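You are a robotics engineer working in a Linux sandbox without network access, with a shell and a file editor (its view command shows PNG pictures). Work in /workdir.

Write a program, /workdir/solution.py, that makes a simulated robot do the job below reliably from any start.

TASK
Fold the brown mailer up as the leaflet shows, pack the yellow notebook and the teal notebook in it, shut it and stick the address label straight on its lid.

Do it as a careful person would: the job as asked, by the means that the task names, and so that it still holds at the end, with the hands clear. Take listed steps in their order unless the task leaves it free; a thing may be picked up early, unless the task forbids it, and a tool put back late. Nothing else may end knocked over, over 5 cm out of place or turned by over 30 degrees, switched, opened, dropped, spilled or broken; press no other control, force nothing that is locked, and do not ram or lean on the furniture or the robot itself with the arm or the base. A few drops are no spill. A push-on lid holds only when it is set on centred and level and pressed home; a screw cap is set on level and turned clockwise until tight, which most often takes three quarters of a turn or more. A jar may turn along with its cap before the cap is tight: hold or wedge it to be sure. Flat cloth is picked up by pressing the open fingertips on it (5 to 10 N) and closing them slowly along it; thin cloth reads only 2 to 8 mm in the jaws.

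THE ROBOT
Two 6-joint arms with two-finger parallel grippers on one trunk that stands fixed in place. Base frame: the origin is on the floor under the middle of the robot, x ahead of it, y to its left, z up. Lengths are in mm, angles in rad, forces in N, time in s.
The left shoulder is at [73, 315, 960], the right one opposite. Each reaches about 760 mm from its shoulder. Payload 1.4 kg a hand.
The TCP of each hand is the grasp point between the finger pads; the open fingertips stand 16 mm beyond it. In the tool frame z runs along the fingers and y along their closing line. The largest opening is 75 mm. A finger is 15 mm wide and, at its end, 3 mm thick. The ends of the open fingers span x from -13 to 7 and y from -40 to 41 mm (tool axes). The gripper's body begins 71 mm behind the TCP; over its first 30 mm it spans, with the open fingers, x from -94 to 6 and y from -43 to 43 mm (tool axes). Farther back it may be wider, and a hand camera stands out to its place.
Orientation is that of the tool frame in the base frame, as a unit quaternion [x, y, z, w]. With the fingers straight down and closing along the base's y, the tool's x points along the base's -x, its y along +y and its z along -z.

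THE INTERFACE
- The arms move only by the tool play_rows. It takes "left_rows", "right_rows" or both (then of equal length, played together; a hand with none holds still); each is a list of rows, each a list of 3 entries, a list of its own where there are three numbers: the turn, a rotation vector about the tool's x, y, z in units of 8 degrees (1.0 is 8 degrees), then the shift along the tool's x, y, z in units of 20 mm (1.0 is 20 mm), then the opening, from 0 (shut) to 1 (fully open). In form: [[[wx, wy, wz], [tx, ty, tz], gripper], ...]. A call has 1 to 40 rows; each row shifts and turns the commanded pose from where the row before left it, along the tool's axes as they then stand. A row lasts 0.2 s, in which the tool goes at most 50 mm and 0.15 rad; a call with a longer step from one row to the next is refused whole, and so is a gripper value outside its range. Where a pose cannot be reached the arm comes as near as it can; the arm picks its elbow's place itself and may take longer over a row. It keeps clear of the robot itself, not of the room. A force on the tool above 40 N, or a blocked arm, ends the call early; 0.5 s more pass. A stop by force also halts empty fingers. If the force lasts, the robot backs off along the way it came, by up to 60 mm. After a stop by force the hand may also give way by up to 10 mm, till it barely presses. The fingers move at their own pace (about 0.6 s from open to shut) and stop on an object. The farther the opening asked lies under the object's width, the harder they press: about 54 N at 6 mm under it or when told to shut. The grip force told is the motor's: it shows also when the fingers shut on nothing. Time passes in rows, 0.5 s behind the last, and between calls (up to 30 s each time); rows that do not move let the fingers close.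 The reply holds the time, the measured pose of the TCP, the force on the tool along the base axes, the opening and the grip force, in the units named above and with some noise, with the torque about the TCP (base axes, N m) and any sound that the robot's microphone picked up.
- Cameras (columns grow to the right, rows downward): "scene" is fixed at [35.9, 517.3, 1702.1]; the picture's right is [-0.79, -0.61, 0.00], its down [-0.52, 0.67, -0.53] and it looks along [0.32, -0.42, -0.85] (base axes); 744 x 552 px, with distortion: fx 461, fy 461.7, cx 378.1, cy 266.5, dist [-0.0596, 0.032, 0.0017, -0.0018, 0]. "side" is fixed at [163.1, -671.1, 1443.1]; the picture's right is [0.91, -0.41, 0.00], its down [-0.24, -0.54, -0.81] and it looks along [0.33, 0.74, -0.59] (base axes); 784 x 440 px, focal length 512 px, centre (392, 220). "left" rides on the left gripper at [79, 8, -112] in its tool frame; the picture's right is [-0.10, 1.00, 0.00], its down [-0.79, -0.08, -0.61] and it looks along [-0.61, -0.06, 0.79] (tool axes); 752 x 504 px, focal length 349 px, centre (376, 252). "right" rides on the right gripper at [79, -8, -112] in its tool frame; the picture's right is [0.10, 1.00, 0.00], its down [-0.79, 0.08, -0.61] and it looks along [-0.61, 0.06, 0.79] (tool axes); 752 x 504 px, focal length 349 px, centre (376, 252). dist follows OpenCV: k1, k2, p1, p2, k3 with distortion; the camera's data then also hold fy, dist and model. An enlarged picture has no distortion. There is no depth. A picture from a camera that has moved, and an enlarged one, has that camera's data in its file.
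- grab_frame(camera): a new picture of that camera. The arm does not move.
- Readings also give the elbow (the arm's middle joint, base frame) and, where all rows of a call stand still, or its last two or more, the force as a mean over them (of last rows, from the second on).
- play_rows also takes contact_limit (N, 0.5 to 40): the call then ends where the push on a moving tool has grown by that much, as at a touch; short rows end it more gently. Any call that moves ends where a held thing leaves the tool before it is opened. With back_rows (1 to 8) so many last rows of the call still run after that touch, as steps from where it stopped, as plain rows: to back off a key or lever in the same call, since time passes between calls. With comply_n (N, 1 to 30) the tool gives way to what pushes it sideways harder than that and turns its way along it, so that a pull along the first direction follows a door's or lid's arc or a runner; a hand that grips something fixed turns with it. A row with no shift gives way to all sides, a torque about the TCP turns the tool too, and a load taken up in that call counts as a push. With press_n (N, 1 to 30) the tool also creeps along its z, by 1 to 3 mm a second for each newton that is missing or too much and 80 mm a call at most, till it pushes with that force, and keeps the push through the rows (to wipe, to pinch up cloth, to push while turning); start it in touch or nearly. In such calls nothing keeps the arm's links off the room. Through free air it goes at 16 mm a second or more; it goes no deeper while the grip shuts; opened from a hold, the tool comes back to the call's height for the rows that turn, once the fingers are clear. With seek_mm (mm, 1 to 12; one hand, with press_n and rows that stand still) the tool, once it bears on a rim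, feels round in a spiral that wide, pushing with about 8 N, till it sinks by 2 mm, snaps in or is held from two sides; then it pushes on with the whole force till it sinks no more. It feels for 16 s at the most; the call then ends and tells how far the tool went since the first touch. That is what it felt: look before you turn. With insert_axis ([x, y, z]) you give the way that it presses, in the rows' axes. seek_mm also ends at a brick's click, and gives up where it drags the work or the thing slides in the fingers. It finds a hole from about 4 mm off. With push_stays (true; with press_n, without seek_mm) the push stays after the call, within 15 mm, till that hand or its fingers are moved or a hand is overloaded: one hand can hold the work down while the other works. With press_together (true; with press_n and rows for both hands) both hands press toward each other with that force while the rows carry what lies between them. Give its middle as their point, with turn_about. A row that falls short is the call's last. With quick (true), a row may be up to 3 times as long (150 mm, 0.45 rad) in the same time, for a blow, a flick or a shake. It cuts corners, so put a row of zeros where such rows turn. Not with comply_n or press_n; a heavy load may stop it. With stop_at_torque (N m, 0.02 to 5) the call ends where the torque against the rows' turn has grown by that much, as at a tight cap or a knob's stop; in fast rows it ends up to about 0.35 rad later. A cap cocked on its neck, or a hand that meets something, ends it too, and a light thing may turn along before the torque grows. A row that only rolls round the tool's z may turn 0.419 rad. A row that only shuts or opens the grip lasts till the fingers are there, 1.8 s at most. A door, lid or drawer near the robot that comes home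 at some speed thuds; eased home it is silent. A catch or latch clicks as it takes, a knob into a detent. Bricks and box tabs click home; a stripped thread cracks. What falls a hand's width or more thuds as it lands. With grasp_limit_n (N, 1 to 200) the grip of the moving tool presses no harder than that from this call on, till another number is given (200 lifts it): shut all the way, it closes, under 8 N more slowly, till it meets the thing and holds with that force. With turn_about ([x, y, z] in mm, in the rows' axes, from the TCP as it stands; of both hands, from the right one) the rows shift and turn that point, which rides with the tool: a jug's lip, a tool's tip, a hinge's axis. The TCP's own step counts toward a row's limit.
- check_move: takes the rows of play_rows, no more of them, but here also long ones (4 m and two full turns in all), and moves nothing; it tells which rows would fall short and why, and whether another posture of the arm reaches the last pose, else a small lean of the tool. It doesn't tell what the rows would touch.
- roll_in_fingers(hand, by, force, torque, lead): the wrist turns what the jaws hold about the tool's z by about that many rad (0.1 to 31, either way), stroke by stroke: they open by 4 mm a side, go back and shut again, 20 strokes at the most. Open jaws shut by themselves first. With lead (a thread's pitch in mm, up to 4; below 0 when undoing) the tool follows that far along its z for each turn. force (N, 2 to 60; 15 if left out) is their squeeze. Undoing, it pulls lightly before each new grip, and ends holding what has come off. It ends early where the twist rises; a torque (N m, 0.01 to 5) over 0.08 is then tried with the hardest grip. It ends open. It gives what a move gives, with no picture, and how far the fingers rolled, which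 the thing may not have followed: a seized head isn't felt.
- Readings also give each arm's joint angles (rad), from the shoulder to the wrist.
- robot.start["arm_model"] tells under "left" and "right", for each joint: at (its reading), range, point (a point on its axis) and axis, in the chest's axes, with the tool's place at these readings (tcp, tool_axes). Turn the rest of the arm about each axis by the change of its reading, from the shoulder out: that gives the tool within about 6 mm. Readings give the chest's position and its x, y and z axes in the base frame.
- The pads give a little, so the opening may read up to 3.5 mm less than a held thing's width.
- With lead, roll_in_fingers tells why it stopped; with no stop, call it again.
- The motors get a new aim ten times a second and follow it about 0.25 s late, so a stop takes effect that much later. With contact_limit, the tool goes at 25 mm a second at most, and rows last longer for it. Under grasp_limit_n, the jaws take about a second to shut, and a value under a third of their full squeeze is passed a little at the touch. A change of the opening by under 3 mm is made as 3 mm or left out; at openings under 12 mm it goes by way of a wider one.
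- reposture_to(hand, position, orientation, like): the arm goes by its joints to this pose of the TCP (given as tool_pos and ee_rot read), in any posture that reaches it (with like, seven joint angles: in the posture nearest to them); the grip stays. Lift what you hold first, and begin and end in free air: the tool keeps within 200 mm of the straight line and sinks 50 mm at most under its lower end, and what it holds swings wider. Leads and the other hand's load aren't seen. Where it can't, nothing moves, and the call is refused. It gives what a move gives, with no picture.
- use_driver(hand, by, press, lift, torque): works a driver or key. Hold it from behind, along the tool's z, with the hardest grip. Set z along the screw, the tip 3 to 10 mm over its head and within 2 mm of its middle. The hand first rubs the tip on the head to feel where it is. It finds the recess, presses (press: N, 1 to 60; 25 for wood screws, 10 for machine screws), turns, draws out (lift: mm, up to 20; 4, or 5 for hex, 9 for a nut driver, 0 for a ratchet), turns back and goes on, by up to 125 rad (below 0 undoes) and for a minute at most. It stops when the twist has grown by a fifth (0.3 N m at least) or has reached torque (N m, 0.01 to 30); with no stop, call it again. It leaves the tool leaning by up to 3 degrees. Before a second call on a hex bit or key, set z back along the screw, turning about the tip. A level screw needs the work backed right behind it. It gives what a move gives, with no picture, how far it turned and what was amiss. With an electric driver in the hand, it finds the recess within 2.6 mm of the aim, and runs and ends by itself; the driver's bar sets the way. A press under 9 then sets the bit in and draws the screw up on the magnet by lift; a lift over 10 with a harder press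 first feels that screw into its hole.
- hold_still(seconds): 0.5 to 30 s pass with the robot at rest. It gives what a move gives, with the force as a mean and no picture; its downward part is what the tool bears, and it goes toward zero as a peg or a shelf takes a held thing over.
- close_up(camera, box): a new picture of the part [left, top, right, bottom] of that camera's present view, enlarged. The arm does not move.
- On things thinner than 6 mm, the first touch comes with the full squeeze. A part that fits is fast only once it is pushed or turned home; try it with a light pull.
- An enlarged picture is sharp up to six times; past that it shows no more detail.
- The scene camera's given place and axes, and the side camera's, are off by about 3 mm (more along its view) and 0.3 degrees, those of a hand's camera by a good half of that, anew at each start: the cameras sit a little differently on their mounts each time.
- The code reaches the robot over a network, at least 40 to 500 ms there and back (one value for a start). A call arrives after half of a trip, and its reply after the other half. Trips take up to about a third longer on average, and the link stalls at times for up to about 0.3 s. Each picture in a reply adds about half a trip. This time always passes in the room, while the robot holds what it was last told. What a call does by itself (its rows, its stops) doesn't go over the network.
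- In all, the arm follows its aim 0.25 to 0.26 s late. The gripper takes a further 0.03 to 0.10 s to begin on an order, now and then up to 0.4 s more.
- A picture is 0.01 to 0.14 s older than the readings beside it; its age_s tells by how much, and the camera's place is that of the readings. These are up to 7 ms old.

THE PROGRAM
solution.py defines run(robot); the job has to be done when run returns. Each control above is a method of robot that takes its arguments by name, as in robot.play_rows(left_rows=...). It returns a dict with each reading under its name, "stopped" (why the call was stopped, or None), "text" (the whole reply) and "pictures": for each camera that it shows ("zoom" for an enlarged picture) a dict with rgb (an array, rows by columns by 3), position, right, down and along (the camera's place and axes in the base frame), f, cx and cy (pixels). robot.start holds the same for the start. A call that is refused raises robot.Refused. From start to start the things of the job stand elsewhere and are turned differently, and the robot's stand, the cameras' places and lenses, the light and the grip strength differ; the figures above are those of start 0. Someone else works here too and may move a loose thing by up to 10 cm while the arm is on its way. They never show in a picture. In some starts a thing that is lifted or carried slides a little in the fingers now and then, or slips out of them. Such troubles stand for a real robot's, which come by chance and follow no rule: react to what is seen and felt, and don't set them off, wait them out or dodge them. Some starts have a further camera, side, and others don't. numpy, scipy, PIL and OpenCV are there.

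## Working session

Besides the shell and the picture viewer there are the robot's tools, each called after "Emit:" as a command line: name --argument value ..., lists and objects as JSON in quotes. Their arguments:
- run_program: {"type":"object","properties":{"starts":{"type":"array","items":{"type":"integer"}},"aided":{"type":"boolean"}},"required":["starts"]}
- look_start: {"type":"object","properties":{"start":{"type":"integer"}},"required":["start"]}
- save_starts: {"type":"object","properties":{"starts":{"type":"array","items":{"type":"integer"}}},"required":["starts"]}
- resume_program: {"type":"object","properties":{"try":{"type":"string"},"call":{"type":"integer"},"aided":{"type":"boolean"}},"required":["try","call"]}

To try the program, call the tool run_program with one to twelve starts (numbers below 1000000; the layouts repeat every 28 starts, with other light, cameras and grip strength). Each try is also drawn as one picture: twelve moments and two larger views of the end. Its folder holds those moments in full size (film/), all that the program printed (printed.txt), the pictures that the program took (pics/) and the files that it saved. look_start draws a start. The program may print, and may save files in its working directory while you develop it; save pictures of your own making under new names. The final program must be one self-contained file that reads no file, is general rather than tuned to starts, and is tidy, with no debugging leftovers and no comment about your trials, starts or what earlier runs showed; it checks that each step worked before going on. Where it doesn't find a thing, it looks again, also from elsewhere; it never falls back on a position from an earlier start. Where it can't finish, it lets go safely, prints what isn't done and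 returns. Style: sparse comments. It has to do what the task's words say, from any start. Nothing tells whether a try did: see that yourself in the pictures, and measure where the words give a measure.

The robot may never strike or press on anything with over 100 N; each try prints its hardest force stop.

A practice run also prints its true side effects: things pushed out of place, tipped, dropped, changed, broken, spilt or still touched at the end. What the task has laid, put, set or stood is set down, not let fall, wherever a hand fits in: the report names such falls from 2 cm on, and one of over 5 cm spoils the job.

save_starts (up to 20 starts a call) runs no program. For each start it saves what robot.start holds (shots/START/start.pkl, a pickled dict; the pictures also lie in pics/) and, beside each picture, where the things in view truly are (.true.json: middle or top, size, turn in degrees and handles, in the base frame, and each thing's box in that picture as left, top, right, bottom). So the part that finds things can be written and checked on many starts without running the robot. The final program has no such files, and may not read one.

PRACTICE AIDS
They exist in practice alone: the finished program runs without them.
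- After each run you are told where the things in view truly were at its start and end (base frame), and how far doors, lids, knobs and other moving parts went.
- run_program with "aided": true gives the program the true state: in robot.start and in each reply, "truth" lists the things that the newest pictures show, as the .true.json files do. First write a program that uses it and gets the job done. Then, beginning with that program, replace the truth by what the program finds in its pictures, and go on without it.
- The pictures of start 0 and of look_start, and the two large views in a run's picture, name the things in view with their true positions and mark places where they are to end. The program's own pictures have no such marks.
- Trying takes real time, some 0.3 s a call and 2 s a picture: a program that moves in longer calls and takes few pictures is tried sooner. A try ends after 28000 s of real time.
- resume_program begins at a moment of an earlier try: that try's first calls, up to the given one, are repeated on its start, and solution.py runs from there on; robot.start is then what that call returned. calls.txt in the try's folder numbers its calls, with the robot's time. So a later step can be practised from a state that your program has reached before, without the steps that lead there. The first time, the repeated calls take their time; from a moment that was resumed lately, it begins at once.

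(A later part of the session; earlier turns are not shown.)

```bash
cd /workdir && wc -l core.py model.py vis.py arm.py solid.py plan.py track.py sight.py bench.py fold.py job.py
```

```text
   121 core.py
    37 model.py
   163 vis.py
   184 arm.py
    91 solid.py
   184 plan.py
   321 track.py
   213 sight.py
   345 bench.py
   396 fold.py
   388 job.py
  2443 total
```

```bash
cd /workdir && cat job.py
```

```text
SAG = pose(rot(-0.1 * X)) @ pose(None, 31 * Y)  # from the grip to the middle of the hanging label


class Job(Folder):
    """Packs, shuts and labels the folded mailer, and leads through all steps."""
    # The front fingertip's y and height, the hand's lean and its opening, as a notebook is let down along that finger.
    RUNGS = ((8, 54.5, 40, 14), (3.5, 53, 36, 30), (-15.5, 35.5, 24, 50), (-22, 23, 22, 58), (-26, 7, 20, 62), (-39, 7, 11, 62), (-39, 75, 11, 62))

    def __init__(self, robot):
        super().__init__(robot)
        self.packed, self.source, self.laid, self.labelled = [], None, False, False

    def face(self, *stations, shun=()):
        self.settle((0, -90, stations), shun=shun)

    def pack(self, colour):
        """Stands a notebook in the mailer and lowers it along the front finger."""
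        rig, floor = self.rig, 1.5 + 8 * len(self.packed)
        side = 1 if self.holder[1, 3] > 0 else -1
        hand, arm = HANDS[side < 0], rig[HANDS[side < 0]]
        grip = lambda slant: at(tool(0, slant, 180), [0, 0, 23])
        book = lambda: self.holder @ pose(rot(Z * np.pi * (self.holder[0, 0] < 0)), SLOTS[colour]) @ np.diag([1., side, 1, 1])
        taking = lambda slant, rise: station(up(rise) @ book(), grip(slant), 0.45)

        def leaning(slant, y, rise):
            return station(self.frame(side), pose(rot(X * np.radians(40)), [0, y, floor + 3 + rise]) @ up(47) @ grip(slant))

        def rung(slant, y, z, lean, width):
            T = at(rot(X * np.radians(lean)) @ tool(0, slant, 180), [0, y, floor + z], TIP - width / 2 * Y)
            return station(self.frame(side), T, width / 75)

        self.face(([hand], leaning(20, 45, 60)), ([hand], rung(20, *self.RUNGS[4])), shun=[rig.bodies(hand, taking(25, 0))[0][:16]])
        self.find_holder()
        self.stock(colour)
        card = self.card('floor')
        make = lambda slant: ([(s, card) for s in (taking(slant, 105), taking(slant, 0), leaning(slant, 45, 60))]
                              + [(rung(slant, *r), []) for r in self.RUNGS[2:6]])
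        _, (slant,) = rig.either(make, [20], [25], [hand])
        self.stock()
        rig.travel(hand, *taking(slant, 50)[:2])
        rig.go(hand, taking(slant, 0), rest=2)
        rig.jaws(hand, 0, grasp_limit_n=40)
        self.note('gripped ' + self.told(colour), hand)  #DEV
        self.stock(colour)
        self.source = taking(slant, 0)[0]
        arm.load = [(BOOK, inv(self.source) @ self.holder @ pose(None, SLOTS[colour]))]
        self.check_grip(hand)
        rig.go(hand, taking(slant, 30)[0], taking(slant, 105)[0], step=15)
        self.check_grip(hand)
        rig.travel(hand, leaning(slant, 45, 60)[0], 0)
        self.note('above ' + self.told(colour), hand)  #DEV
        self.check_grip(hand)
        rig.go(hand, leaning(slant, 50, 6), leaning(slant, 56, 0), rest=2)
        arm.load = []
        for r in self.RUNGS:
            rig.go(hand, rung(slant, *r), step=8, grasp_limit_n=200)
            self.note(f'rung {r[0]} ' + self.told(colour), hand)  #DEV
        self.waiting.remove(colour)
        marks = patch(colour, 1, np.linspace(-40, 40, 7), np.linspace(-5, 30, 5), floor + 8.5)
        seen = likeness([self.eyes.regard(hand, self.B, marks)], marks, self.B)
        print('packed', colour, seen)  #DEV
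        if seen < 0.4:
            raise Stuck(f'the {colour} notebook does not show in the mailer')
        self.packed.append(colour)

    def check_grip(self, hand):
        if not 3.5 < self.rig[hand].width < 12:
            raise Stuck('the notebook is not in the fingers')

    def clasp(self, side, name, point, heading, opening, back=0, **angles):
        """The station with a panel between the jaws; heading is the fingers' direction in the flat blank."""
        P = panel_poses(np.eye(4), {**self.seen_from(side), **angles})[name]
        way = rot(Z * np.radians(heading))
        return station(self.frame(side), P @ at(aim(way @ X, way @ Y), np.array([*point, 0]) - back * way @ X), opening)

    def pin(self, side, stations):
        """The hand from the other side presses on the notebooks."""
        hand = HANDS[side > 0]
        self.face(*[([hand], s) for s in stations()], ([other(hand)], self.press(side, 'lid')))
        self.rig.park(hand)
        card = self.card('floor', back=self.angles['back'])
        self.hold_down(other(hand), side, 'lid', [(self.rig.bodies(hand, s), card) for s in stations()])

    def twist(self, hand, name, way, most):
        """Takes a flap of the lid between the jaws and turns it in."""
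        rig, start = self.rig, self.angles[name]
        rig.travel(hand, way(start, 0.6, 45)[0], 0.6)
        self.expect(**{name: (0, 0.54 * most, 80)})
        rig.go(hand, way(start, 0.6), rest=2)
        rig.jaws(hand, 0, grasp_limit_n=45)
        self.note('gripped', hand)  #DEV
        rig.go(hand, *[way(angle, 0) for angle in np.linspace(start, most, 9)], rest=12)
        self.note('twisted', hand)  #DEV
        rig.go(hand, *[way(angle, 0) for angle in np.linspace(most, 0.57 * most, 4)])
        rig.jaws(hand, 0.35, grasp_limit_n=200)
        rig.go(hand, way(0.57 * most, 0.35, 45))

    def curl(self, side, name, crease, outward, heading, leans, length, force, **outcomes):
        """Wipes a half-folded flap on toward the lid until the other finger is behind that. Returns the stations for going on."""
        rig, hand, turn = self.rig, HANDS[side > 0], rot(Z * np.radians(heading))
        P = panel_poses(np.eye(4), self.angles)['lid']

        def way(ahead, high, push=0, behind=2.0, lean=leans[-1]):
            R = rot(X * np.radians(max(0, lean - self.angles['lid']))) @ P[:3, :3] @ aim(turn @ X, turn @ Y)
            T = at(R, apply(P, np.r_[crease, ahead] + (high + 3) * outward), TIP - (ahead + behind) / 2 * Y * np.sign(R[1, 1]))
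            return station(self.frame(side), T, (ahead + behind) / 75, -push * force * np.round(P[:3, :3] @ outward))

        def arc(angle, push, behind):
            _, high, ahead = length * radial(angle)[0] - 12 * radial(max(angle, leans[0] + 7))[0]
            return way(ahead, high + 2, push, behind, np.interp(angle, [60, 105], leans))

        start = min(self.angles[name], 95)
        T, opening, _ = arc(start, 0, 14)
        self.approach(hand, pose(None, 22 * self.frame(side)[:3, :3] @ P[:3, :3] @ outward) @ T, opening)
        self.expect(**outcomes)
        for part in (np.linspace(start, 105, 7), (118, 130, 142)):
            pushes = [min(1, (angle - start) / 15, 1.05 * radial(angle)[0][2] + (angle < 90)) for angle in part]
            rig.go(hand, *[arc(angle, push, np.interp(angle, [90, 105, 120], [14, 7, 2])) for angle, push in zip(part, pushes)], step=5, turn=0.08)
            self.note('arc', hand)  #DEV
            if rig[hand].width > 75 * rig[hand].grip + 9:
                raise Stuck('the flap has slipped off the fingertip')
        return way

    def fold_wing(self, side):
        """Bends a wing in, then squeezes it against the lid so that it springs back less."""
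        rig, hand, name = self.rig, HANDS[side > 0], 'wing' + 'LR'[side > 0]
        way = lambda angle, *rest: self.clasp(side, 'wingR', (110, 192), 226, *rest, wingR=angle)
        self.pin(side, lambda: [way(112, 0), way(0, 0.6, 45)])
        if self.angles[name] < 45:
            self.twist(hand, name, way, 112)
            self.look([hand])
        if self.angles[name] >= 40:
            way = self.curl(side, name, (87.3, 182), X, 214, (0, 0), 39, 4.5, **{name: (30, 90, 125)}, lid=self.angles['lid'] + np.array([-10, 0, 12]))
            rig.go(hand, way(19, -35, 0.45), way(19, -39, 0.2), step=4, rest=1)
            self.note('wiped', hand)  #DEV
            rig.go(hand, way(19, -39, 0.1), grasp_limit_n=35)
            rig.wait(9)
            self.note('nipped', hand)  #DEV
            rig.go(hand, way(48, -35, 0, 4), step=4, grasp_limit_n=200)
            rig.go(hand, way(48, 25, 0, 8))
        self.lift(other(hand), 70)

    def fold_tuck(self):
        way = lambda angle, *rest: self.clasp(1, 'tuck', (25, 255), 232, *rest, tuck=angle, lid=np.interp(angle, [0, 50, 88], [self.angles['lid'], 7, -7]))
        self.pin(1, lambda: [way(88, 0), way(60, 0)])
        self.twist('right', 'tuck', way, 88)
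        self.expect(lid=self.angles['lid'] + np.array([-12, -2, 8]))
        self.lift('left', 70)

    def shut_way(self, lid, width, lean, force, depth=25):
        """Two fingertips astride the lid's front crease; the hand leans about the one that is on the lid, at a depth behind the crease."""
        tip = apply(panel_poses(np.eye(4), {**self.angles, 'lid': lid})['lid'], [8, 232 - depth, -1.5])
        T = standing(tool(180, np.interp(lid, [10, 45, 70], [38, 24, 10]), 0), -width / 2 * Y, width / 75)
        return station(self.B, pose(rot(X * np.radians(lean)), tip) @ T, width / 75, -force * Z)

    def shut(self):
        """Pinches the tuck flap in and bears straight down, which doesn't push the mailer away, until the flap is behind the front wall."""
        rig, hand, way, arm = self.rig, 'right', self.shut_way, self.rig['right']
        stations = [self.clasp(1, 'tuck', (10, 255), 232, 0.5, tuck=angle) for angle in (10, 60)]
        stations += [way(6, 24, 4, 8), way(24, 24, 0, 5), way(76, 24, 52, 2), way(91, 35, -10, 11)]
        stations.append((up(70) @ stations[-1][0], 0.5, 0 * Z))
        self.face(*[([hand], s) for s in stations], *self.label_room())
        rig.park('left')
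        self.curl(1, 'tuck', (10, 232), Y, 232, (60, 12), 43, 6, lid=(-10, 5, 60), tuck=(30, 70, 100))
        for force in (5, 6, 7, 8, 9.5):
            rig.go(hand, way(6, 24, 4, force), step=3, turn=0.05, rest=1)
            depth = 121.5 - np.hypot(*apply(inv(self.B @ BACK @ up(48)) @ arm.bent(), TIP + [6.5, -arm.width / 2, 0])[1:])
            self.note(f"wiped {rig.reply[hand + '_grasp_force']} {depth:.1f}", hand)  #DEV
            if depth > 22:
                break
        depth = np.clip(depth, 18, 32)
        for lid, force in ((24, 5.5), (37, 4.2), (50, 3.3), (63, 2.9), (76, 2.7)):
            rig.go(hand, way(lid, 0.8 * depth + 3, lid - 23, force, depth), step=5, turn=0.05, rest=1)
            self.note(f"lid {lid} {rig.reply[hand + '_grasp_force']}", hand)  #DEV
        self.expect(lid=(0, 90, 95))
        for lid, more, lean, force in ((77, 2, 38, 2.7), (78, 4, 25, 3), (80, 7, 10, 3.5), (86, 10, -5, 4), (91, 10, -10, 5)):
            rig.go(hand, way(lid, depth + more, lean, force, depth), step=5, turn=0.07, rest=1)
            self.note(f'free {lid}', hand)  #DEV
        if (arm.bent() - arm.goal)[2, 3] < 18:
            rig.go(hand, way(91, depth + 10, -10, 11, depth))
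            rig.wait(8)
            self.note('pressed', hand)  #DEV
        T = arm.true()
        rig.go(hand, (T, None, 0 * Z), up(15) @ T, up(70) @ T, step=6)

    def on_lid(self):
        return self.B @ pose(None, [0, 1.75, 49.5])

    def laying(self, grip, lay, height, back=0.0):
        """The tool pose that holds the label's near end over its place while the far end lies on the lid."""
        slide = 73.5 - np.sqrt(73.5 ** 2 - min(height, 73.5 * np.sin(np.radians(lay + 5))) ** 2)
        return self.on_lid() @ pose(rot(-X * np.radians(lay)), [0, slide - back - 27.5, height]) @ grip

    def taking(self, grip, pitch, bend, shift=0 * Z):
        """The tool pose that holds the label's overhang, bent up from a line across it."""
        line = self.feeder @ pose(rot(-X * np.radians(pitch)), np.add([0, bend, 73.5], shift))
        return line @ pose(None, (-31 - bend) * Y) @ grip

    def label_grip(self, *places):
        """The hand, its grip, and the slopes at which it can take the label and bring it to some places over the lid."""
        rig, hand, taking, found = self.rig, HANDS[int(self.feeder[1, 3] < 0)], self.taking, []
        grip = lambda slant, camera: at(rot(Z * np.radians(slant)) @ aim(Y, camera * X), 0 * Z)
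        mate = rig.bodies(other(hand), (rig.home(other(hand)), 1, 0 * Z))
        overhang = rig.things.pop('label')
        for camera in (-rig[hand].s, rig[hand].s):
            def make(pitch, slant, lay):
                G = grip(slant, camera)
                poses = [(taking(G, pitch, -31), 0.48), (taking(G, pitch, -31) @ up(-30), 0.48), (taking(G, pitch, -18, [0, -25, 45]), 0)]
                poses += [(self.laying(G, lay, *place), 0) for place in places]
                return [((T, opening, 0 * Z), mate, []) for T, opening in poses]

            found.append((*rig.fit(hand, make, [36, -15 * camera, 35], [24, 30, 20]), camera))
            if found[-1][0] > 5:
                break
        rig.things['label'] = overhang
        mark, (pitch, slant, lay), camera = max(found, key=lambda option: option[0])
        if mark == -np.inf:
            raise Stuck('there is no room to take the label')
        return hand, grip(slant, camera), pitch, lay

    def label_room(self):
        """What the hands must reach for labelling. The mailer is easier to turn while it is open."""
        with contextlib.suppress(Stuck):
            hand, G, _, lay = self.label_grip()
            return [([hand], (self.laying(G, lay, height), 0, 0 * Z)) for height in (6, 75)]
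        return []

    def take_label(self, hand, G, pitch):
        """Takes the label by its overhang and peels it off."""
        rig, taking = self.rig, self.taking
        rig.park(other(hand))
        rig.travel(hand, taking(G, pitch, -31) @ up(-30), 0.48, rest=3)
        view = self.eyes.shoot(hand)
        for edge in (4, 1.5):
            seen, self.feeder = polish([view], label_marks(edge) + overhang_marks(edge), self.feeder, (edge / 2, edge / 4), 0.5)
        self.found('label near', self.feeder, [seen])  #DEV
        if seen < 0.2:
            self.feeder[2, 3] = TABLE + 1.5
            raise Stuck('the label is not where it was')
        rig.things['label'] = []
        rig.go(hand, taking(G, pitch, -31), step=8, rest=2)
        rig.go(hand, (taking(G, pitch, -18), 0.1), step=2, grasp_limit_n=25)
        rig.jaws(hand, 0)
        self.note('gripped ' + self.told_label(), hand)  #DEV
        self.source = taking(G, pitch, -18)
        rig.go(hand, *[taking(G, pitch, -18, shift) for shift in ([0, -8, 18], [0, -16, 42], [0, -21, 68])], step=5, rest=1)
        self.note('peeled ' + self.told_label(), hand)  #DEV
        rig[hand].load = [(LABEL, inv(G) @ pose(None, 31 * Y))]

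    def measure_grip(self, hand, G):
        """The grip on the label as the other hand's camera sees it, against the lid."""
        arm = self.rig[hand]
        load, arm.load, T = arm.load, [], arm.true() @ inv(G) @ SAG
        self.rig.things['label'] = [(LABEL, T)]
        try:
            view = self.eyes.regard(other(hand), T, label_marks(3, 1.5), (), T[2, :3], 0.98)
        finally:
            arm.load, self.rig.things['label'] = load, []
        for edge in (8, 4, 1.5):
            seen, T = polish([view], label_marks(edge, 1.5, 'white'), T, (edge / 2, edge / 4))
        self.found('label held', T, [seen])  #DEV
        if seen < 0.35:
            raise Stuck('the label is not in the fingers')
        return SAG @ inv(T) @ arm.goal

    def label(self):
        rig = self.rig
        self.find_feeder()
        side = 1 if self.feeder[1, 3] < 0 else -1
        helper = HANDS[side < 0]
        pressing = lambda force: lambda x: station(self.on_lid() @ np.diag([side, 1., 1, 1]), standing(tool(*x[2:]), [*x[:2], 0]), 0, -force * Z)
        try:
            hand, G, pitch, lay = self.label_grip((6, 0), (75, 0), (10, 30))
        except Stuck:
            self.face(([helper], pressing(6)([-5, 18, 0, 25, 300])), *self.label_room())
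            raise
        self.take_label(hand, G, pitch)
        rig.travel(hand, self.laying(G, lay, 73.5 * np.sin(np.radians(lay + 5)) + 22), 0, rest=3, pace=0.6)
        self.note('above ' + self.told_label(), hand)  #DEV
        G = self.measure_grip(hand, G)
        way = lambda height, back=0, opening=0: (self.laying(G, lay, height, back), opening, 0 * Z)
        mates = [(rig.bodies(hand, s), []) for s in (way(5), way(70), way(12, 0, 0.25), way(12, 35, 0.25))]
        self.hold(helper, pressing(7), [-62, 15, 0, 30, 300], [12, 27, 60, 20, 70], mates)
        self.expect(lid=(20, 90, 95))
        rig[hand].load = []
        for height in (55, 35, 20, 5):
            rig.go(hand, way(height), step=5, rest=1)
            self.note(f'down {height} ' + self.told_label(), hand)  #DEV
        self.lift(helper, 12)
        self.hold(helper, pressing(6), [-5, 20, 0, 28, 300], [10, 10, 60, 18, 70], mates[:1] + mates[2:])
        rig.go(hand, way(9, 0, 0.2), rest=3, grasp_limit_n=200)
        rig.go(hand, way(9, 35, 0.2), step=3, rest=1)
        self.note('let go ' + self.told_label(), hand, helper)  #DEV
        self.laid = True
        self.lift(helper, 30)

    def smooth_label(self):
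        """Dabs the label down row by row, since wiping would drag the mailer along, and checks where it is."""
        rig = self.rig
        way = lambda lean, y, rise=0, force=0: station(self.on_lid(), standing(tool(90, lean, 270), [0, y, rise], 0.45), 0.45, -force * Z)
        self.face(*[(HANDS, way(15, y, 0, 6)) for y in (36, -36)])
        hand, (lean,) = rig.either(lambda lean: [(way(lean, y, 0, 6), []) for y in (36, -36)], [15], [25])
        self.approach(hand, *way(lean, 36, 20)[:2])
        dab = ((6, 0), (0, 0), (0, 7), (0, 7), (0, 0), (6, 0))
        rig.go(hand, *[way(lean, y, *moment) for y in np.linspace(36, -36, 8) for moment in dab], step=8)
        self.note('dabbed ' + self.told_label(), hand)  #DEV
        self.lift(hand)
        T = self.on_lid()
        view = self.eyes.regard(hand, T, label_marks(3, 1.5))
        for edge in (10, 5, 1.5):
            seen, T = polish([view], label_marks(edge, 1.5, 'white'), T, (edge / 2, edge / 4))
        off = inv(self.on_lid()) @ T
        self.found('label stuck', T, [seen, *off[:2, 3], np.degrees(yaw_of(off))])  #DEV
        self.labelled = seen > 0.5
        if self.labelled and (np.hypot(*off[:2, 3]) > 12 or abs(yaw_of(off)) > 0.14):
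            print('Not done well: the label is off the middle of the lid, or askew.')

    def let_go(self):
        """After a mishap: puts back what a hand holds, opens the fingers and lifts both hands."""
        rig = self.rig
        for hand, arm in rig.arms.items():
            with contextlib.suppress(Stuck):
                if arm.load and (arm.width > 3.5 or arm.load[0][0] is LABEL):
                    if np.linalg.norm((arm.true() - self.source)[:3, 3]) > 20:
                        rig.travel(hand, up(105) @ self.source)
                    rig.go(hand, self.source, step=8)
            arm.load, arm.tip = [], TIP
            with contextlib.suppress(Stuck):
                rig.go(hand, (arm.true(), min(1, max(arm.grip, arm.width / 75 + 0.3)), 0 * Z), rest=2, grasp_limit_n=200)
                if arm.true()[2, 3] < TABLE + 210:
                    self.lift(hand, 70)
        if self.holder is not None:
            self.stock()

    def step(self, what, done, move, *numbers):
        """Makes a move, looks at what came of it, and makes it again until it has worked."""
        for attempt in range(5):
            if done():
                return
            self.wary = not attempt
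            self.begin(what, attempt)  #DEV
            try:
                move(*numbers)
            except Stuck as trouble:
                print(f'Trying again to {what}: {trouble}.')
                self.let_go()
            with contextlib.suppress(Stuck):
                self.rig.clear()
            if self.rig.floor == TABLE:
                self.look()
        if not done():
            raise Stuck(f'could not {what}')

    def steps(self):
        past = lambda name, angle: lambda: self.angles[name] > angle or self.closed()
        yield 'find the things', lambda: self.rig.floor == TABLE, self.survey
        yield 'lift the front wall', past('front', 12), self.lift_front
        yield 'fold the back wall', past('back', 76), self.fold_back
        yield 'fold the front wall', past('front', 76), self.fold_front
        for side in (1, -1):
            yield 'lift a side flap', lambda: self.side_lifted(side), self.lift_side, side
            yield 'fold a side wall', lambda: 'LR'[side > 0] in self.locked, self.fold_side, side
        for colour in SLOTS:
            yield f'pack the {colour} notebook', lambda: colour not in self.waiting, self.pack, colour
        for side in (-1, 1):
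            yield 'fold a wing of the lid', past('wing' + 'LR'[side > 0], 85), self.fold_wing, side
        yield 'bend the tuck flap', past('tuck', 35), self.fold_tuck
        yield 'shut the lid', self.closed, self.shut
        yield 'stick the label on', lambda: self.laid, self.label
        yield 'shut the lid', self.closed, self.shut
        yield 'smooth the label down', lambda: self.labelled, self.smooth_label
        yield 'shut the lid', self.closed, self.shut


def run(robot):
    job = Job(robot)
    steps = job.steps()
    for what, *rest in steps:
        try:
            job.step(what, *rest)
        except (Stuck, robot.Refused) as trouble:
            job.let_go()
            undone = dict.fromkeys([what] + [later for later, *_ in steps])
            print(f"Stopped: {trouble}. Not done: {', '.join(undone)}.")
    with contextlib.suppress(Stuck):
        job.rig.clear()
```

```bash
cd /workdir && cat bench.py
```

```text
BOOK = block((-73, 73), (-4, 4), (-47, 47))
HOLDER = block((-60, 60), (-52, 52), (-1.5, 32))
FEEDER = [block((-60, 60), (-9, 99), (-1.5, 73.5)), block((-50, 50), (-19, -9), (63.5, 73.5))]
LABEL = block((-30, 30), (-42.5, 42.5), (-1, 1))
OVERHANG = block((-33, 33), (-46, -19), (69, 78), 6)  # a touch here levers the label off its feeder
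FRONT, BACK, SIDE = pose(rot(Z * np.pi), -62.5 * Y), pose(None, 62.5 * Y), pose(rot(-Z * np.pi / 2), 98.2 * X)
TOP = SIDE @ pose(None, 48 * Y)
NOBODY = ([], [])
SHUT = dict(lid=91, tuck=88, wingL=91, wingR=91)


def at(R, p, tip=TIP):
    """The tool pose with orientation R that has a point of the tool at p."""
    return pose(R, np.asarray(p, float) - R @ np.asarray(tip, float))


def up(height):
    return pose(None, height * Z)


def tool(toward, lean, camera):
    """Fingers leaning from straight down toward a bearing, the camera at another bearing (degrees)."""
    a, t, c = np.radians([toward, lean, camera])
    return rot(t * np.array([np.sin(a), -np.cos(a), 0])) @ aim(-Z, [np.cos(c), np.sin(c), 0])


def standing(R, p, opening=0.0):
    """Like at, with the lowest point of the fingers at the height of p."""
    T = at(R, p)
    return up(p[2] - lowest([(f, T @ pose(None, [0, s * 37.5 * opening, 0])) for s in (1, -1) for f in FINGERS[s]])) @ T


def station(frame, T, opening=0.0, push=0 * Z):
    """A tool pose with its opening and push, given in a frame that may be a mirror image."""
    return frame @ T @ np.diag([1, np.sign(np.linalg.det(frame)), 1, 1]), opening, frame[:3, :3] @ push


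def radial(angle):
    """Along a flap folded by an angle about the x axis, and square to it in the way it folds."""
    c, s = np.cos(np.radians(angle)), np.sin(np.radians(angle))
    return np.array([0, c, s]), np.array([0, -s, c])


class Routes:
    """The cheapest ways along which the mailer can slide, on a grid of x, y and yaw."""
    NEXT = np.stack(np.mgrid[-1:2, -1:2, -1:2], -1)
    LENGTHS = np.linalg.norm(NEXT * [15, 15, 26], axis=-1)

    def __init__(self, angles, things, rim, depth, left, x):
        self.grid = np.stack(np.meshgrid(x + np.arange(-90, 181, 15), np.arange(-345, 346, 15), np.arange(0, 360, 10), indexing='ij'), -1)
        self.outline = np.vstack([apply(T, CUT[name][0]) for name, T in panel_poses(np.eye(4), angles).items()])[::4]
        self.rim, free = rim, np.zeros((400, 250), np.uint8)
        free[:int(left / 4) + 200, 30:int(depth / 4)] = 1
        for parts in things:
            cv2.fillConvexPoly(free, cv2.convexHull(np.int32(corners(parts)[:, :2] / 4 + [0, 200])), 0)
        self.room = 4 * (cv2.distanceTransform(free, cv2.DIST_L2, 5) - cv2.distanceTransform(1 - free, cv2.DIST_L2, 5))
        self.tolls = np.array([self.toll(row) for row in self.grid])
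        self.tolls[[0, -1]] = self.tolls[:, [0, -1]] = 1e4

    def toll(self, places):
        """What it costs to come near other things or the table's edge."""
        outline = self.outline[:, 0] + 1j * self.outline[:, 1]
        P = (places[..., :1] + 1j * places[..., 1:2]) + np.exp(1j * np.radians(places[..., 2:])) * outline
        room = self.room[np.clip(P.imag / 4 + 200, 0, 399).astype(int), np.clip(P.real / 4, 0, 249).astype(int)].min(-1)
        overhang = self.rim + 68 - np.minimum(P.real.mean(-1) + 15, places[..., 0])
        return (np.maximum(35 - room, 0) / 6) ** 2 + 20 * np.maximum(5 - room, 0) + (np.maximum(overhang, 0) / 4) ** 2

    def spread(self, place):
        self.costs = np.full(self.tolls.shape, 1e7)
        self.costs.flat[np.linalg.norm(apart(self.grid, place), axis=-1).argmin()] = 0
        for _ in range(60):
            self.costs = np.minimum(self.costs, self.tolls + grey_erosion(self.costs, structure=-self.LENGTHS, mode='wrap'))

    def way_to(self, cell):
        """The poses that lead to a cell, without the start."""
        way = []
        while self.costs[cell] > 0:
            way.insert(0, placed(self.grid[cell]))
            cells = (cell + self.NEXT.reshape(-1, 3)) % self.costs.shape
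            cell = tuple(cells[np.argmin(self.costs[tuple(cells.T)] + np.where(self.LENGTHS > 0, self.LENGTHS, 1e7).ravel())])
        return way


def placed(place):
    return flat_pose(*place[:2], np.radians(place[2]))


def apart(places, place):
    d = places - np.asarray(place, float)
    d[..., 2] = np.degrees(wrap(np.radians(d[..., 2])))
    return d


class Bench:
    """Knows where things stand, and slides the mailer to where the hands have room."""
    FINE = np.r_[0.7, 0.7, 0.5, [1.5] * (len(NAMES) - 1)]

    def __init__(self, robot):
        self.rig = Mover(robot)
        self.eyes = Eyes(self.rig)
        self.B, self.angles, self.loose, self.locked = None, dict.fromkeys(NAMES[1:], 0.0), {}, []
        self.holder, self.feeder, self.waiting = None, None, list(SLOTS)
        self.depth, self.wary, self.settled = 630.0, False, None

    def survey(self):
        rig, eyes, views = self.rig, self.eyes, []
        if self.B is None:
            self.B, views = eyes.calibrate()
            self.update()
            self.depth = max(self.depth, corners(rig.things['mailer'])[:, 0].max() + 10)
            self.widen(rig.things['mailer'])
        wide = [eyes.shoot(c) for c in eyes.offsets]
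        for hand in HANDS:
            wide.append(eyes.scan(hand))
            rig.park(hand)
        rig.rim = rig.rim or table_edge(views + wide)
        self.find_holder(views + wide)
        self.find_feeder(wide)
        rig.floor, rig.depth = TABLE, max(self.depth + 25, self.holder[0, 3] + 125, self.feeder[0, 3] + 60)

    def widen(self, parts):
        """The room's wall is some way beyond whatever stands on the table."""
        self.rig.wall = max(self.rig.wall, corners(parts)[:, 1].max() + 45)

    def find(self, what, marks, T, views, *sight):
        """Looks at a thing from new places until two pictures agree on where it is; T is where it was last seen."""
        yaws, fresh, wrong = np.arange(0, 360, 6) if T is None else np.degrees(yaw_of(T)) + np.arange(-48, 49, 6), [], []
        T = locate(views, marks, yaws)[1] if T is None else T
        for attempt in range(10):
            hand = HANDS[attempt % 2 if attempt in (4, 5) else int(T[1, 3] < 0)]
            self.rig.park(other(hand))
            fresh.append(self.eyes.scan(hand, views) if attempt in (4, 5) else self.eyes.regard(hand, T, marks, fresh, *sight))
            T = locate([*views, *fresh], marks, yaws, wrong=wrong)[1]
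            best = sorted(fresh, key=lambda view: likeness([view], marks, T))[-2:]
            score, T = polish(best, marks, T, (2, 1))
            self.found(what, T, [likeness([v], marks, T) for v in fresh])  #DEV
            if score > 1 and likeness(best[:1], marks, T) > 0.3:
                return T
            if attempt % 2 and score < 0.9 and len(views):
                wrong.append(T[:2, 3])
                T = locate([*views, *fresh], marks, yaws, wrong=wrong)[1]
        raise Stuck(f'the {what} is not in sight')

    def find_holder(self, views=()):
        marks = [mark for colour in self.waiting for mark in book_marks(colour, SLOTS[colour][1])]
        self.holder = self.find('notebook holder', marks, self.holder, views, Y, 0.6)
        self.stock()
        self.widen(self.rig.things['holder'])

    def stock(self, without=None):
        books = [(BOOK, self.holder @ pose(None, SLOTS[c])) for c in self.waiting if c != without]
        self.rig.things['holder'] = [(HOLDER, self.holder)] + books

    def find_feeder(self, views=()):
        self.feeder = self.find('label', FEEDER_MARKS, self.feeder, views)
        self.rig.things.update(feeder=[(part, self.feeder) for part in FEEDER], label=[(OVERHANG, self.feeder)])

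    def update(self):
        coming = {name: middle for name, (_, middle, _) in self.loose.items()}
        later = card_solids(self.B, {**self.angles, **coming}) if coming else []
        self.rig.things['mailer'] = card_solids(self.B, self.angles) + later

    def closed(self):
        """A lid whose tuck flap isn't behind the front wall springs up farther than this."""
        return bool(self.angles['lid'] > 66) and len(self.locked) == 2

    def expect(self, **outcomes):
        """Notes the lowest, likeliest and highest angle at which creases will rest after the coming move."""
        self.loose.update(outcomes)
        self.update()

    def tracker(self, views, B, shift, ranges):
        fast = [name + tag for tag in self.locked for name in ('fear', 'bear', 'outer', 'top', 'inner')]
        covered = [name for name in fast if 'ear' in name] + ['wingL', 'wingR', 'tuck'] * self.closed()
        sigma = [0.3 if name in fast + covered else np.ptp(ranges[name]) / 2 if name in ranges else 3 for name in NAMES[1:]]
        return Tracker(views, Tracker.pack(B, self.angles), np.r_[shift, shift, shift / 2, sigma], covered)

    def track(self, views, shift, ranges):
        """The best fit to some views, with its quality; a poor one is tried again from a rough search."""
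        fits = []
        for widened, (turn, enough) in enumerate(((0, 0.72), (44, 0.55), (44, 0.5), (180, 0))):
            B = self.B
            if turn:
                B = locate(views, mailer_marks(self.angles), np.degrees(yaw_of(B)) + np.arange(-turn, turn + 1, 4), B[:2, 3], 140)[1]
            if widened == 2:
                ranges = {name: (-30, 130) for name in NAMES[1:] if name[-1] not in self.locked or 'wing' in name}
            tracker = self.tracker(views, B, shift, ranges)
            fits.append((tracker.search(ranges) - 0.04 * widened, tracker))
            if max(quality for quality, _ in fits) > enough:
                break
        return max(fits, key=lambda fit: fit[0])

    def look(self, hands=HANDS, shift=6.0):
        """Measures the mailer; each picture is taken from where it tells the most."""
        eyes, ranges = self.eyes, {name: (low, high) for name, (low, _, high) in self.loose.items()}
        self.angles.update({name: middle for name, (_, middle, _) in self.loose.items()})
        tracker, views = self.tracker([], self.B, shift, ranges), []
        middle = corners(card_solids(self.B, self.angles)).mean(0)
        wanted = [0, 1, 2] + [NAMES.index(name) + 2 for name in ranges]
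        weights = np.where(np.isin(np.arange(len(self.FINE)), wanted), 1, 0.3)
        worth = lambda view: -0.5 * np.log(tracker.foresee(view)[1] + self.FINE ** 2) @ weights
        for attempt in range(5):
            views = views[-2:] + [eyes.peek(hands, middle, worth, views)]
            if not attempt:
                count, camera = max([(0, '')] + [(tracker.foresee(eyes.preview(c))[0], c) for c in eyes.offsets])
                views += [eyes.shoot(camera, middle, 280)] if count > 50 else []
            quality, fit = self.track(views, shift, ranges)
            sure = np.all(np.diag(fit.spread)[wanted] < 6 * self.FINE[wanted] ** 2) and len(views) > 1
            self.looked(quality, fit, views, sure)  #DEV
            if quality > (0.6 if attempt < 3 else 0.45) and (sure or attempt):
                self.B, angles = fit.unpack(fit.state)
                self.angles.update(angles)
                self.angles.update(SHUT if self.closed() else {})
                self.loose = {}
                return self.update()
            tracker = fit if quality > 0.6 else tracker
        raise Stuck('the mailer is not in sight')

    def approach(self, hand, T, opening):
        """Goes to a pose near the mailer, and makes sure that it has not been moved meanwhile."""
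        self.rig.travel(hand, T, opening, rest=2)
        if self.wary and not self.loose:
            self.wary, tracker = False, self.tracker([self.eyes.shoot(hand)], self.B, 2.0, {})
            tracker.fit((5, 4, 3))
            self.glanced(tracker)  #DEV
            if tracker.found.sum() < 0.4 * (tracker.sought.sum() - 30):
                raise Stuck('the mailer has been moved')

    def put(self, hand, T, opening, push):
        self.approach(hand, up(30) @ T, opening)
        above, touching = (up(4) @ T, opening, 0 * Z), (T, opening, -1.5 * Z)
        self.rig.go(hand, above, above, touching, touching, touching, (T, opening, push), step=10)

    def lift(self, hand, height=60):
        T = self.rig[hand].true()
        self.rig.go(hand, (T, None, 0 * Z), up(height) @ T, step=15)

    def frame(self, side):
        return self.B @ np.diag([side, 1., 1, 1])

    def settle(self, *options, shun=()):
        """Slides the mailer until the hands have room. Each option is (y, yaw, stations): the place liked best, and
        the (hands, station) that must be possible for the mailer as it stands. Returns the number of the one reached."""
        rig, x, before, known = self.rig, max(400, self.rig.rim + 72), inv(self.B), {}
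        things = [rig.things['holder'], rig.things['feeder'] + rig.things['label'], *shun]
        routes = Routes(self.angles, things, rig.rim, self.depth, rig.wall - 15, x)

        def dislike(k, places):
            return 2 * routes.toll(places) + np.abs(apart(places, [x, *options[k][:2]])) @ [1 / 3, 1 / 8, 1 / 1.5]

        def cramp(k, place):
            if (k, *place) not in known:
                D = placed(place) @ before
                rooms = [max(rig.clearance(h, (D @ T, opening, D[:3, :3] @ push), NOBODY, [], 16) for h in hands) for hands, (T, opening, push) in options[k][2]]
                known[(k, *place)] = sum((16 - room) ** 2 / 4 for room in rooms)
            return known[(k, *place)]

        dislikes = np.array([[dislike(k, row) for row in routes.grid] for k in range(len(options))])
        inertia, self.settled = 10 * (self.settled == options[0][:2]), options[0][:2]
        for moves in range(14):
            here = Tracker.pack(self.B, self.angles)[:3]
            stay, option = min((dislike(k, here) + cramp(k, here), k) for k in range(len(options)))
            routes.spread(here)
            costs, best, goal = dislikes + 0.04 * routes.costs, stay - 10 - (3 * moves or inertia), None
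            for i in np.argsort(costs, axis=None)[:400]:
                k, *cell = np.unravel_index(i, costs.shape)
                if costs.flat[i] >= best:
                    break
                cost = costs.flat[i] + cramp(k, routes.grid[tuple(cell)])
                if cost < best:
                    best, goal = cost, tuple(cell)
            print('settle', here, round(stay), '->', goal and routes.grid[goal], round(best), len(known))  #DEV
            if goal is None or moves > 11 and stay < best + 40:
                return option
            way = routes.way_to(goal) or [placed(routes.grid[goal])]
            self.carry(way) if self.angles['front'] > 70 and self.angles['lid'] < 30 else self.drag(way[:6][-1])
        raise Stuck('the mailer does not get to where the hands have room')

    def drag(self, goal):
        """Slides the mailer toward a pose with two fingertips on it. It follows only in part, and turns only while it slides, so they go farther and in loops."""
        rig, options, force, start = self.rig, [], 10, self.B
        turn, shares = wrap(yaw_of(goal) - yaw_of(start)), np.linspace(0, 1, 6)
        height = 49.5 if self.closed() else 1.5

        def way(T, s):
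            A = start @ T
            return pose(rot(2.2 * turn * s * Z) @ A[:3, :3], (A + 1.3 * (blend(start, goal, s) @ T - A))[:3, 3])

        for hand in HANDS:
            for x, y, camera in np.ndindex(3, 6 if self.angles['back'] < 3 else 2, 12):
                T = standing(tool(0, 0, 30 * camera), [40 * x - 40, 40 * y - 20, height], 1.0)
                slack = np.minimum.accumulate([min(rig[hand].slack(way(T, s)), (way(T, s)[0, 3] - rig.rim - 45) / 100) for s in shares])
                n = int(np.sum(slack >= 0.1))
                if n > 1:
                    options.append((n + 2 * min(slack[n - 1], 0.4) - np.hypot(40 * x - 40, 40 * y - 60) / 400, n, hand, T))
        upright = self.angles['back'] > 45 > self.angles['lid']
        walls = lambda s: card_solids(blend(start, goal, s), self.angles, ['floor']) if upright else []
        for _, n, hand, T in sorted(options, key=lambda option: -option[0]):
            if all(rig.clearance(hand, (way(T, s), 1, -force * Z), NOBODY, walls(s)) > 6 for s in shares[:n]):
                break
        else:
            raise Stuck('no hand reaches the mailer')
        rig.park(other(hand))
        self.put(hand, way(T, 0), 1, -force * Z)
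        end = shares[n - 1]
        loops = np.ceil(max(500 * abs(turn) * end - np.linalg.norm((way(T, end) - way(T, 0))[:3, 3]) - 8, 0) / 130)
        poses = [pose(None, rot(2 * np.pi * loops * s * Z)[0] * min(22, 90 * loops * min(s, 1 - s))) @ way(T, s * end) for s in np.linspace(0, 1, int(10 * loops) + n)]
        rig.go(hand, *[(B, 1, force * (0.42 * unit((B - A)[:3, 3]) - Z)) for A, B in zip(poses, poses[1:])], step=16, rest=2)
        self.note(f'dragged {loops} to {Tracker.pack(blend(start, goal, end), self.angles)[:3]}', hand)  #DEV
        self.B = blend(start, goal, 0.85 * end)
        self.update()
        self.lift(hand, 35)
        self.look([hand], 15)

    def carry(self, way):
        """Takes the mailer by its front wall and slides it along as much of a way as one grip allows."""
        rig, angle = self.rig, self.angles['front']
        way = [self.B] + [way[i] for i in np.unique(np.round(np.linspace(-1, len(way) - 1, 6)[1:]).clip(0).astype(int))]
        best, spread = [0, 0, 0, 0 if self.locked else 12], [55, 25, 50, 6 if self.locked else 10]

        def grip(x, slant, camera, lean):
            R = rot(X * np.radians(angle - 90 + lean)) @ tool(0, slant, 180 * (camera > 0))
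            return FRONT @ at(R, x * X + 24 * radial(angle + lean)[0])

        for n in range(len(way), 1, -1):
            moments = [(B, rise, card_solids(B, self.angles, ['front'])) for B, rise in [(way[n - 1], 38), (way[0], 38)] + [(B, 0) for B in way[:n]]]
            make = lambda *x: [((up(rise) @ B @ grip(*x), 0.3, 0 * Z), card) for B, rise, card in moments]
            with contextlib.suppress(Stuck):
                hand, found = rig.either(make, best, spread)
                break
        else:
            raise Stuck('no hand reaches the front wall')
        T = grip(*found)
        self.approach(hand, up(38) @ self.B @ T, 0.5)
        rig.go(hand, self.B @ T)
        rig.jaws(hand, 0, grasp_limit_n=20)
        self.note('gripped', hand)  #DEV
        rig.go(hand, *[B @ T for B in way[1:n]], step=18, rest=2)
        self.B = way[n - 1]
        self.update()
        rig.jaws(hand, 0.5, grasp_limit_n=200)
        rig.go(hand, up(38) @ self.B @ T)
        self.look([hand])
```

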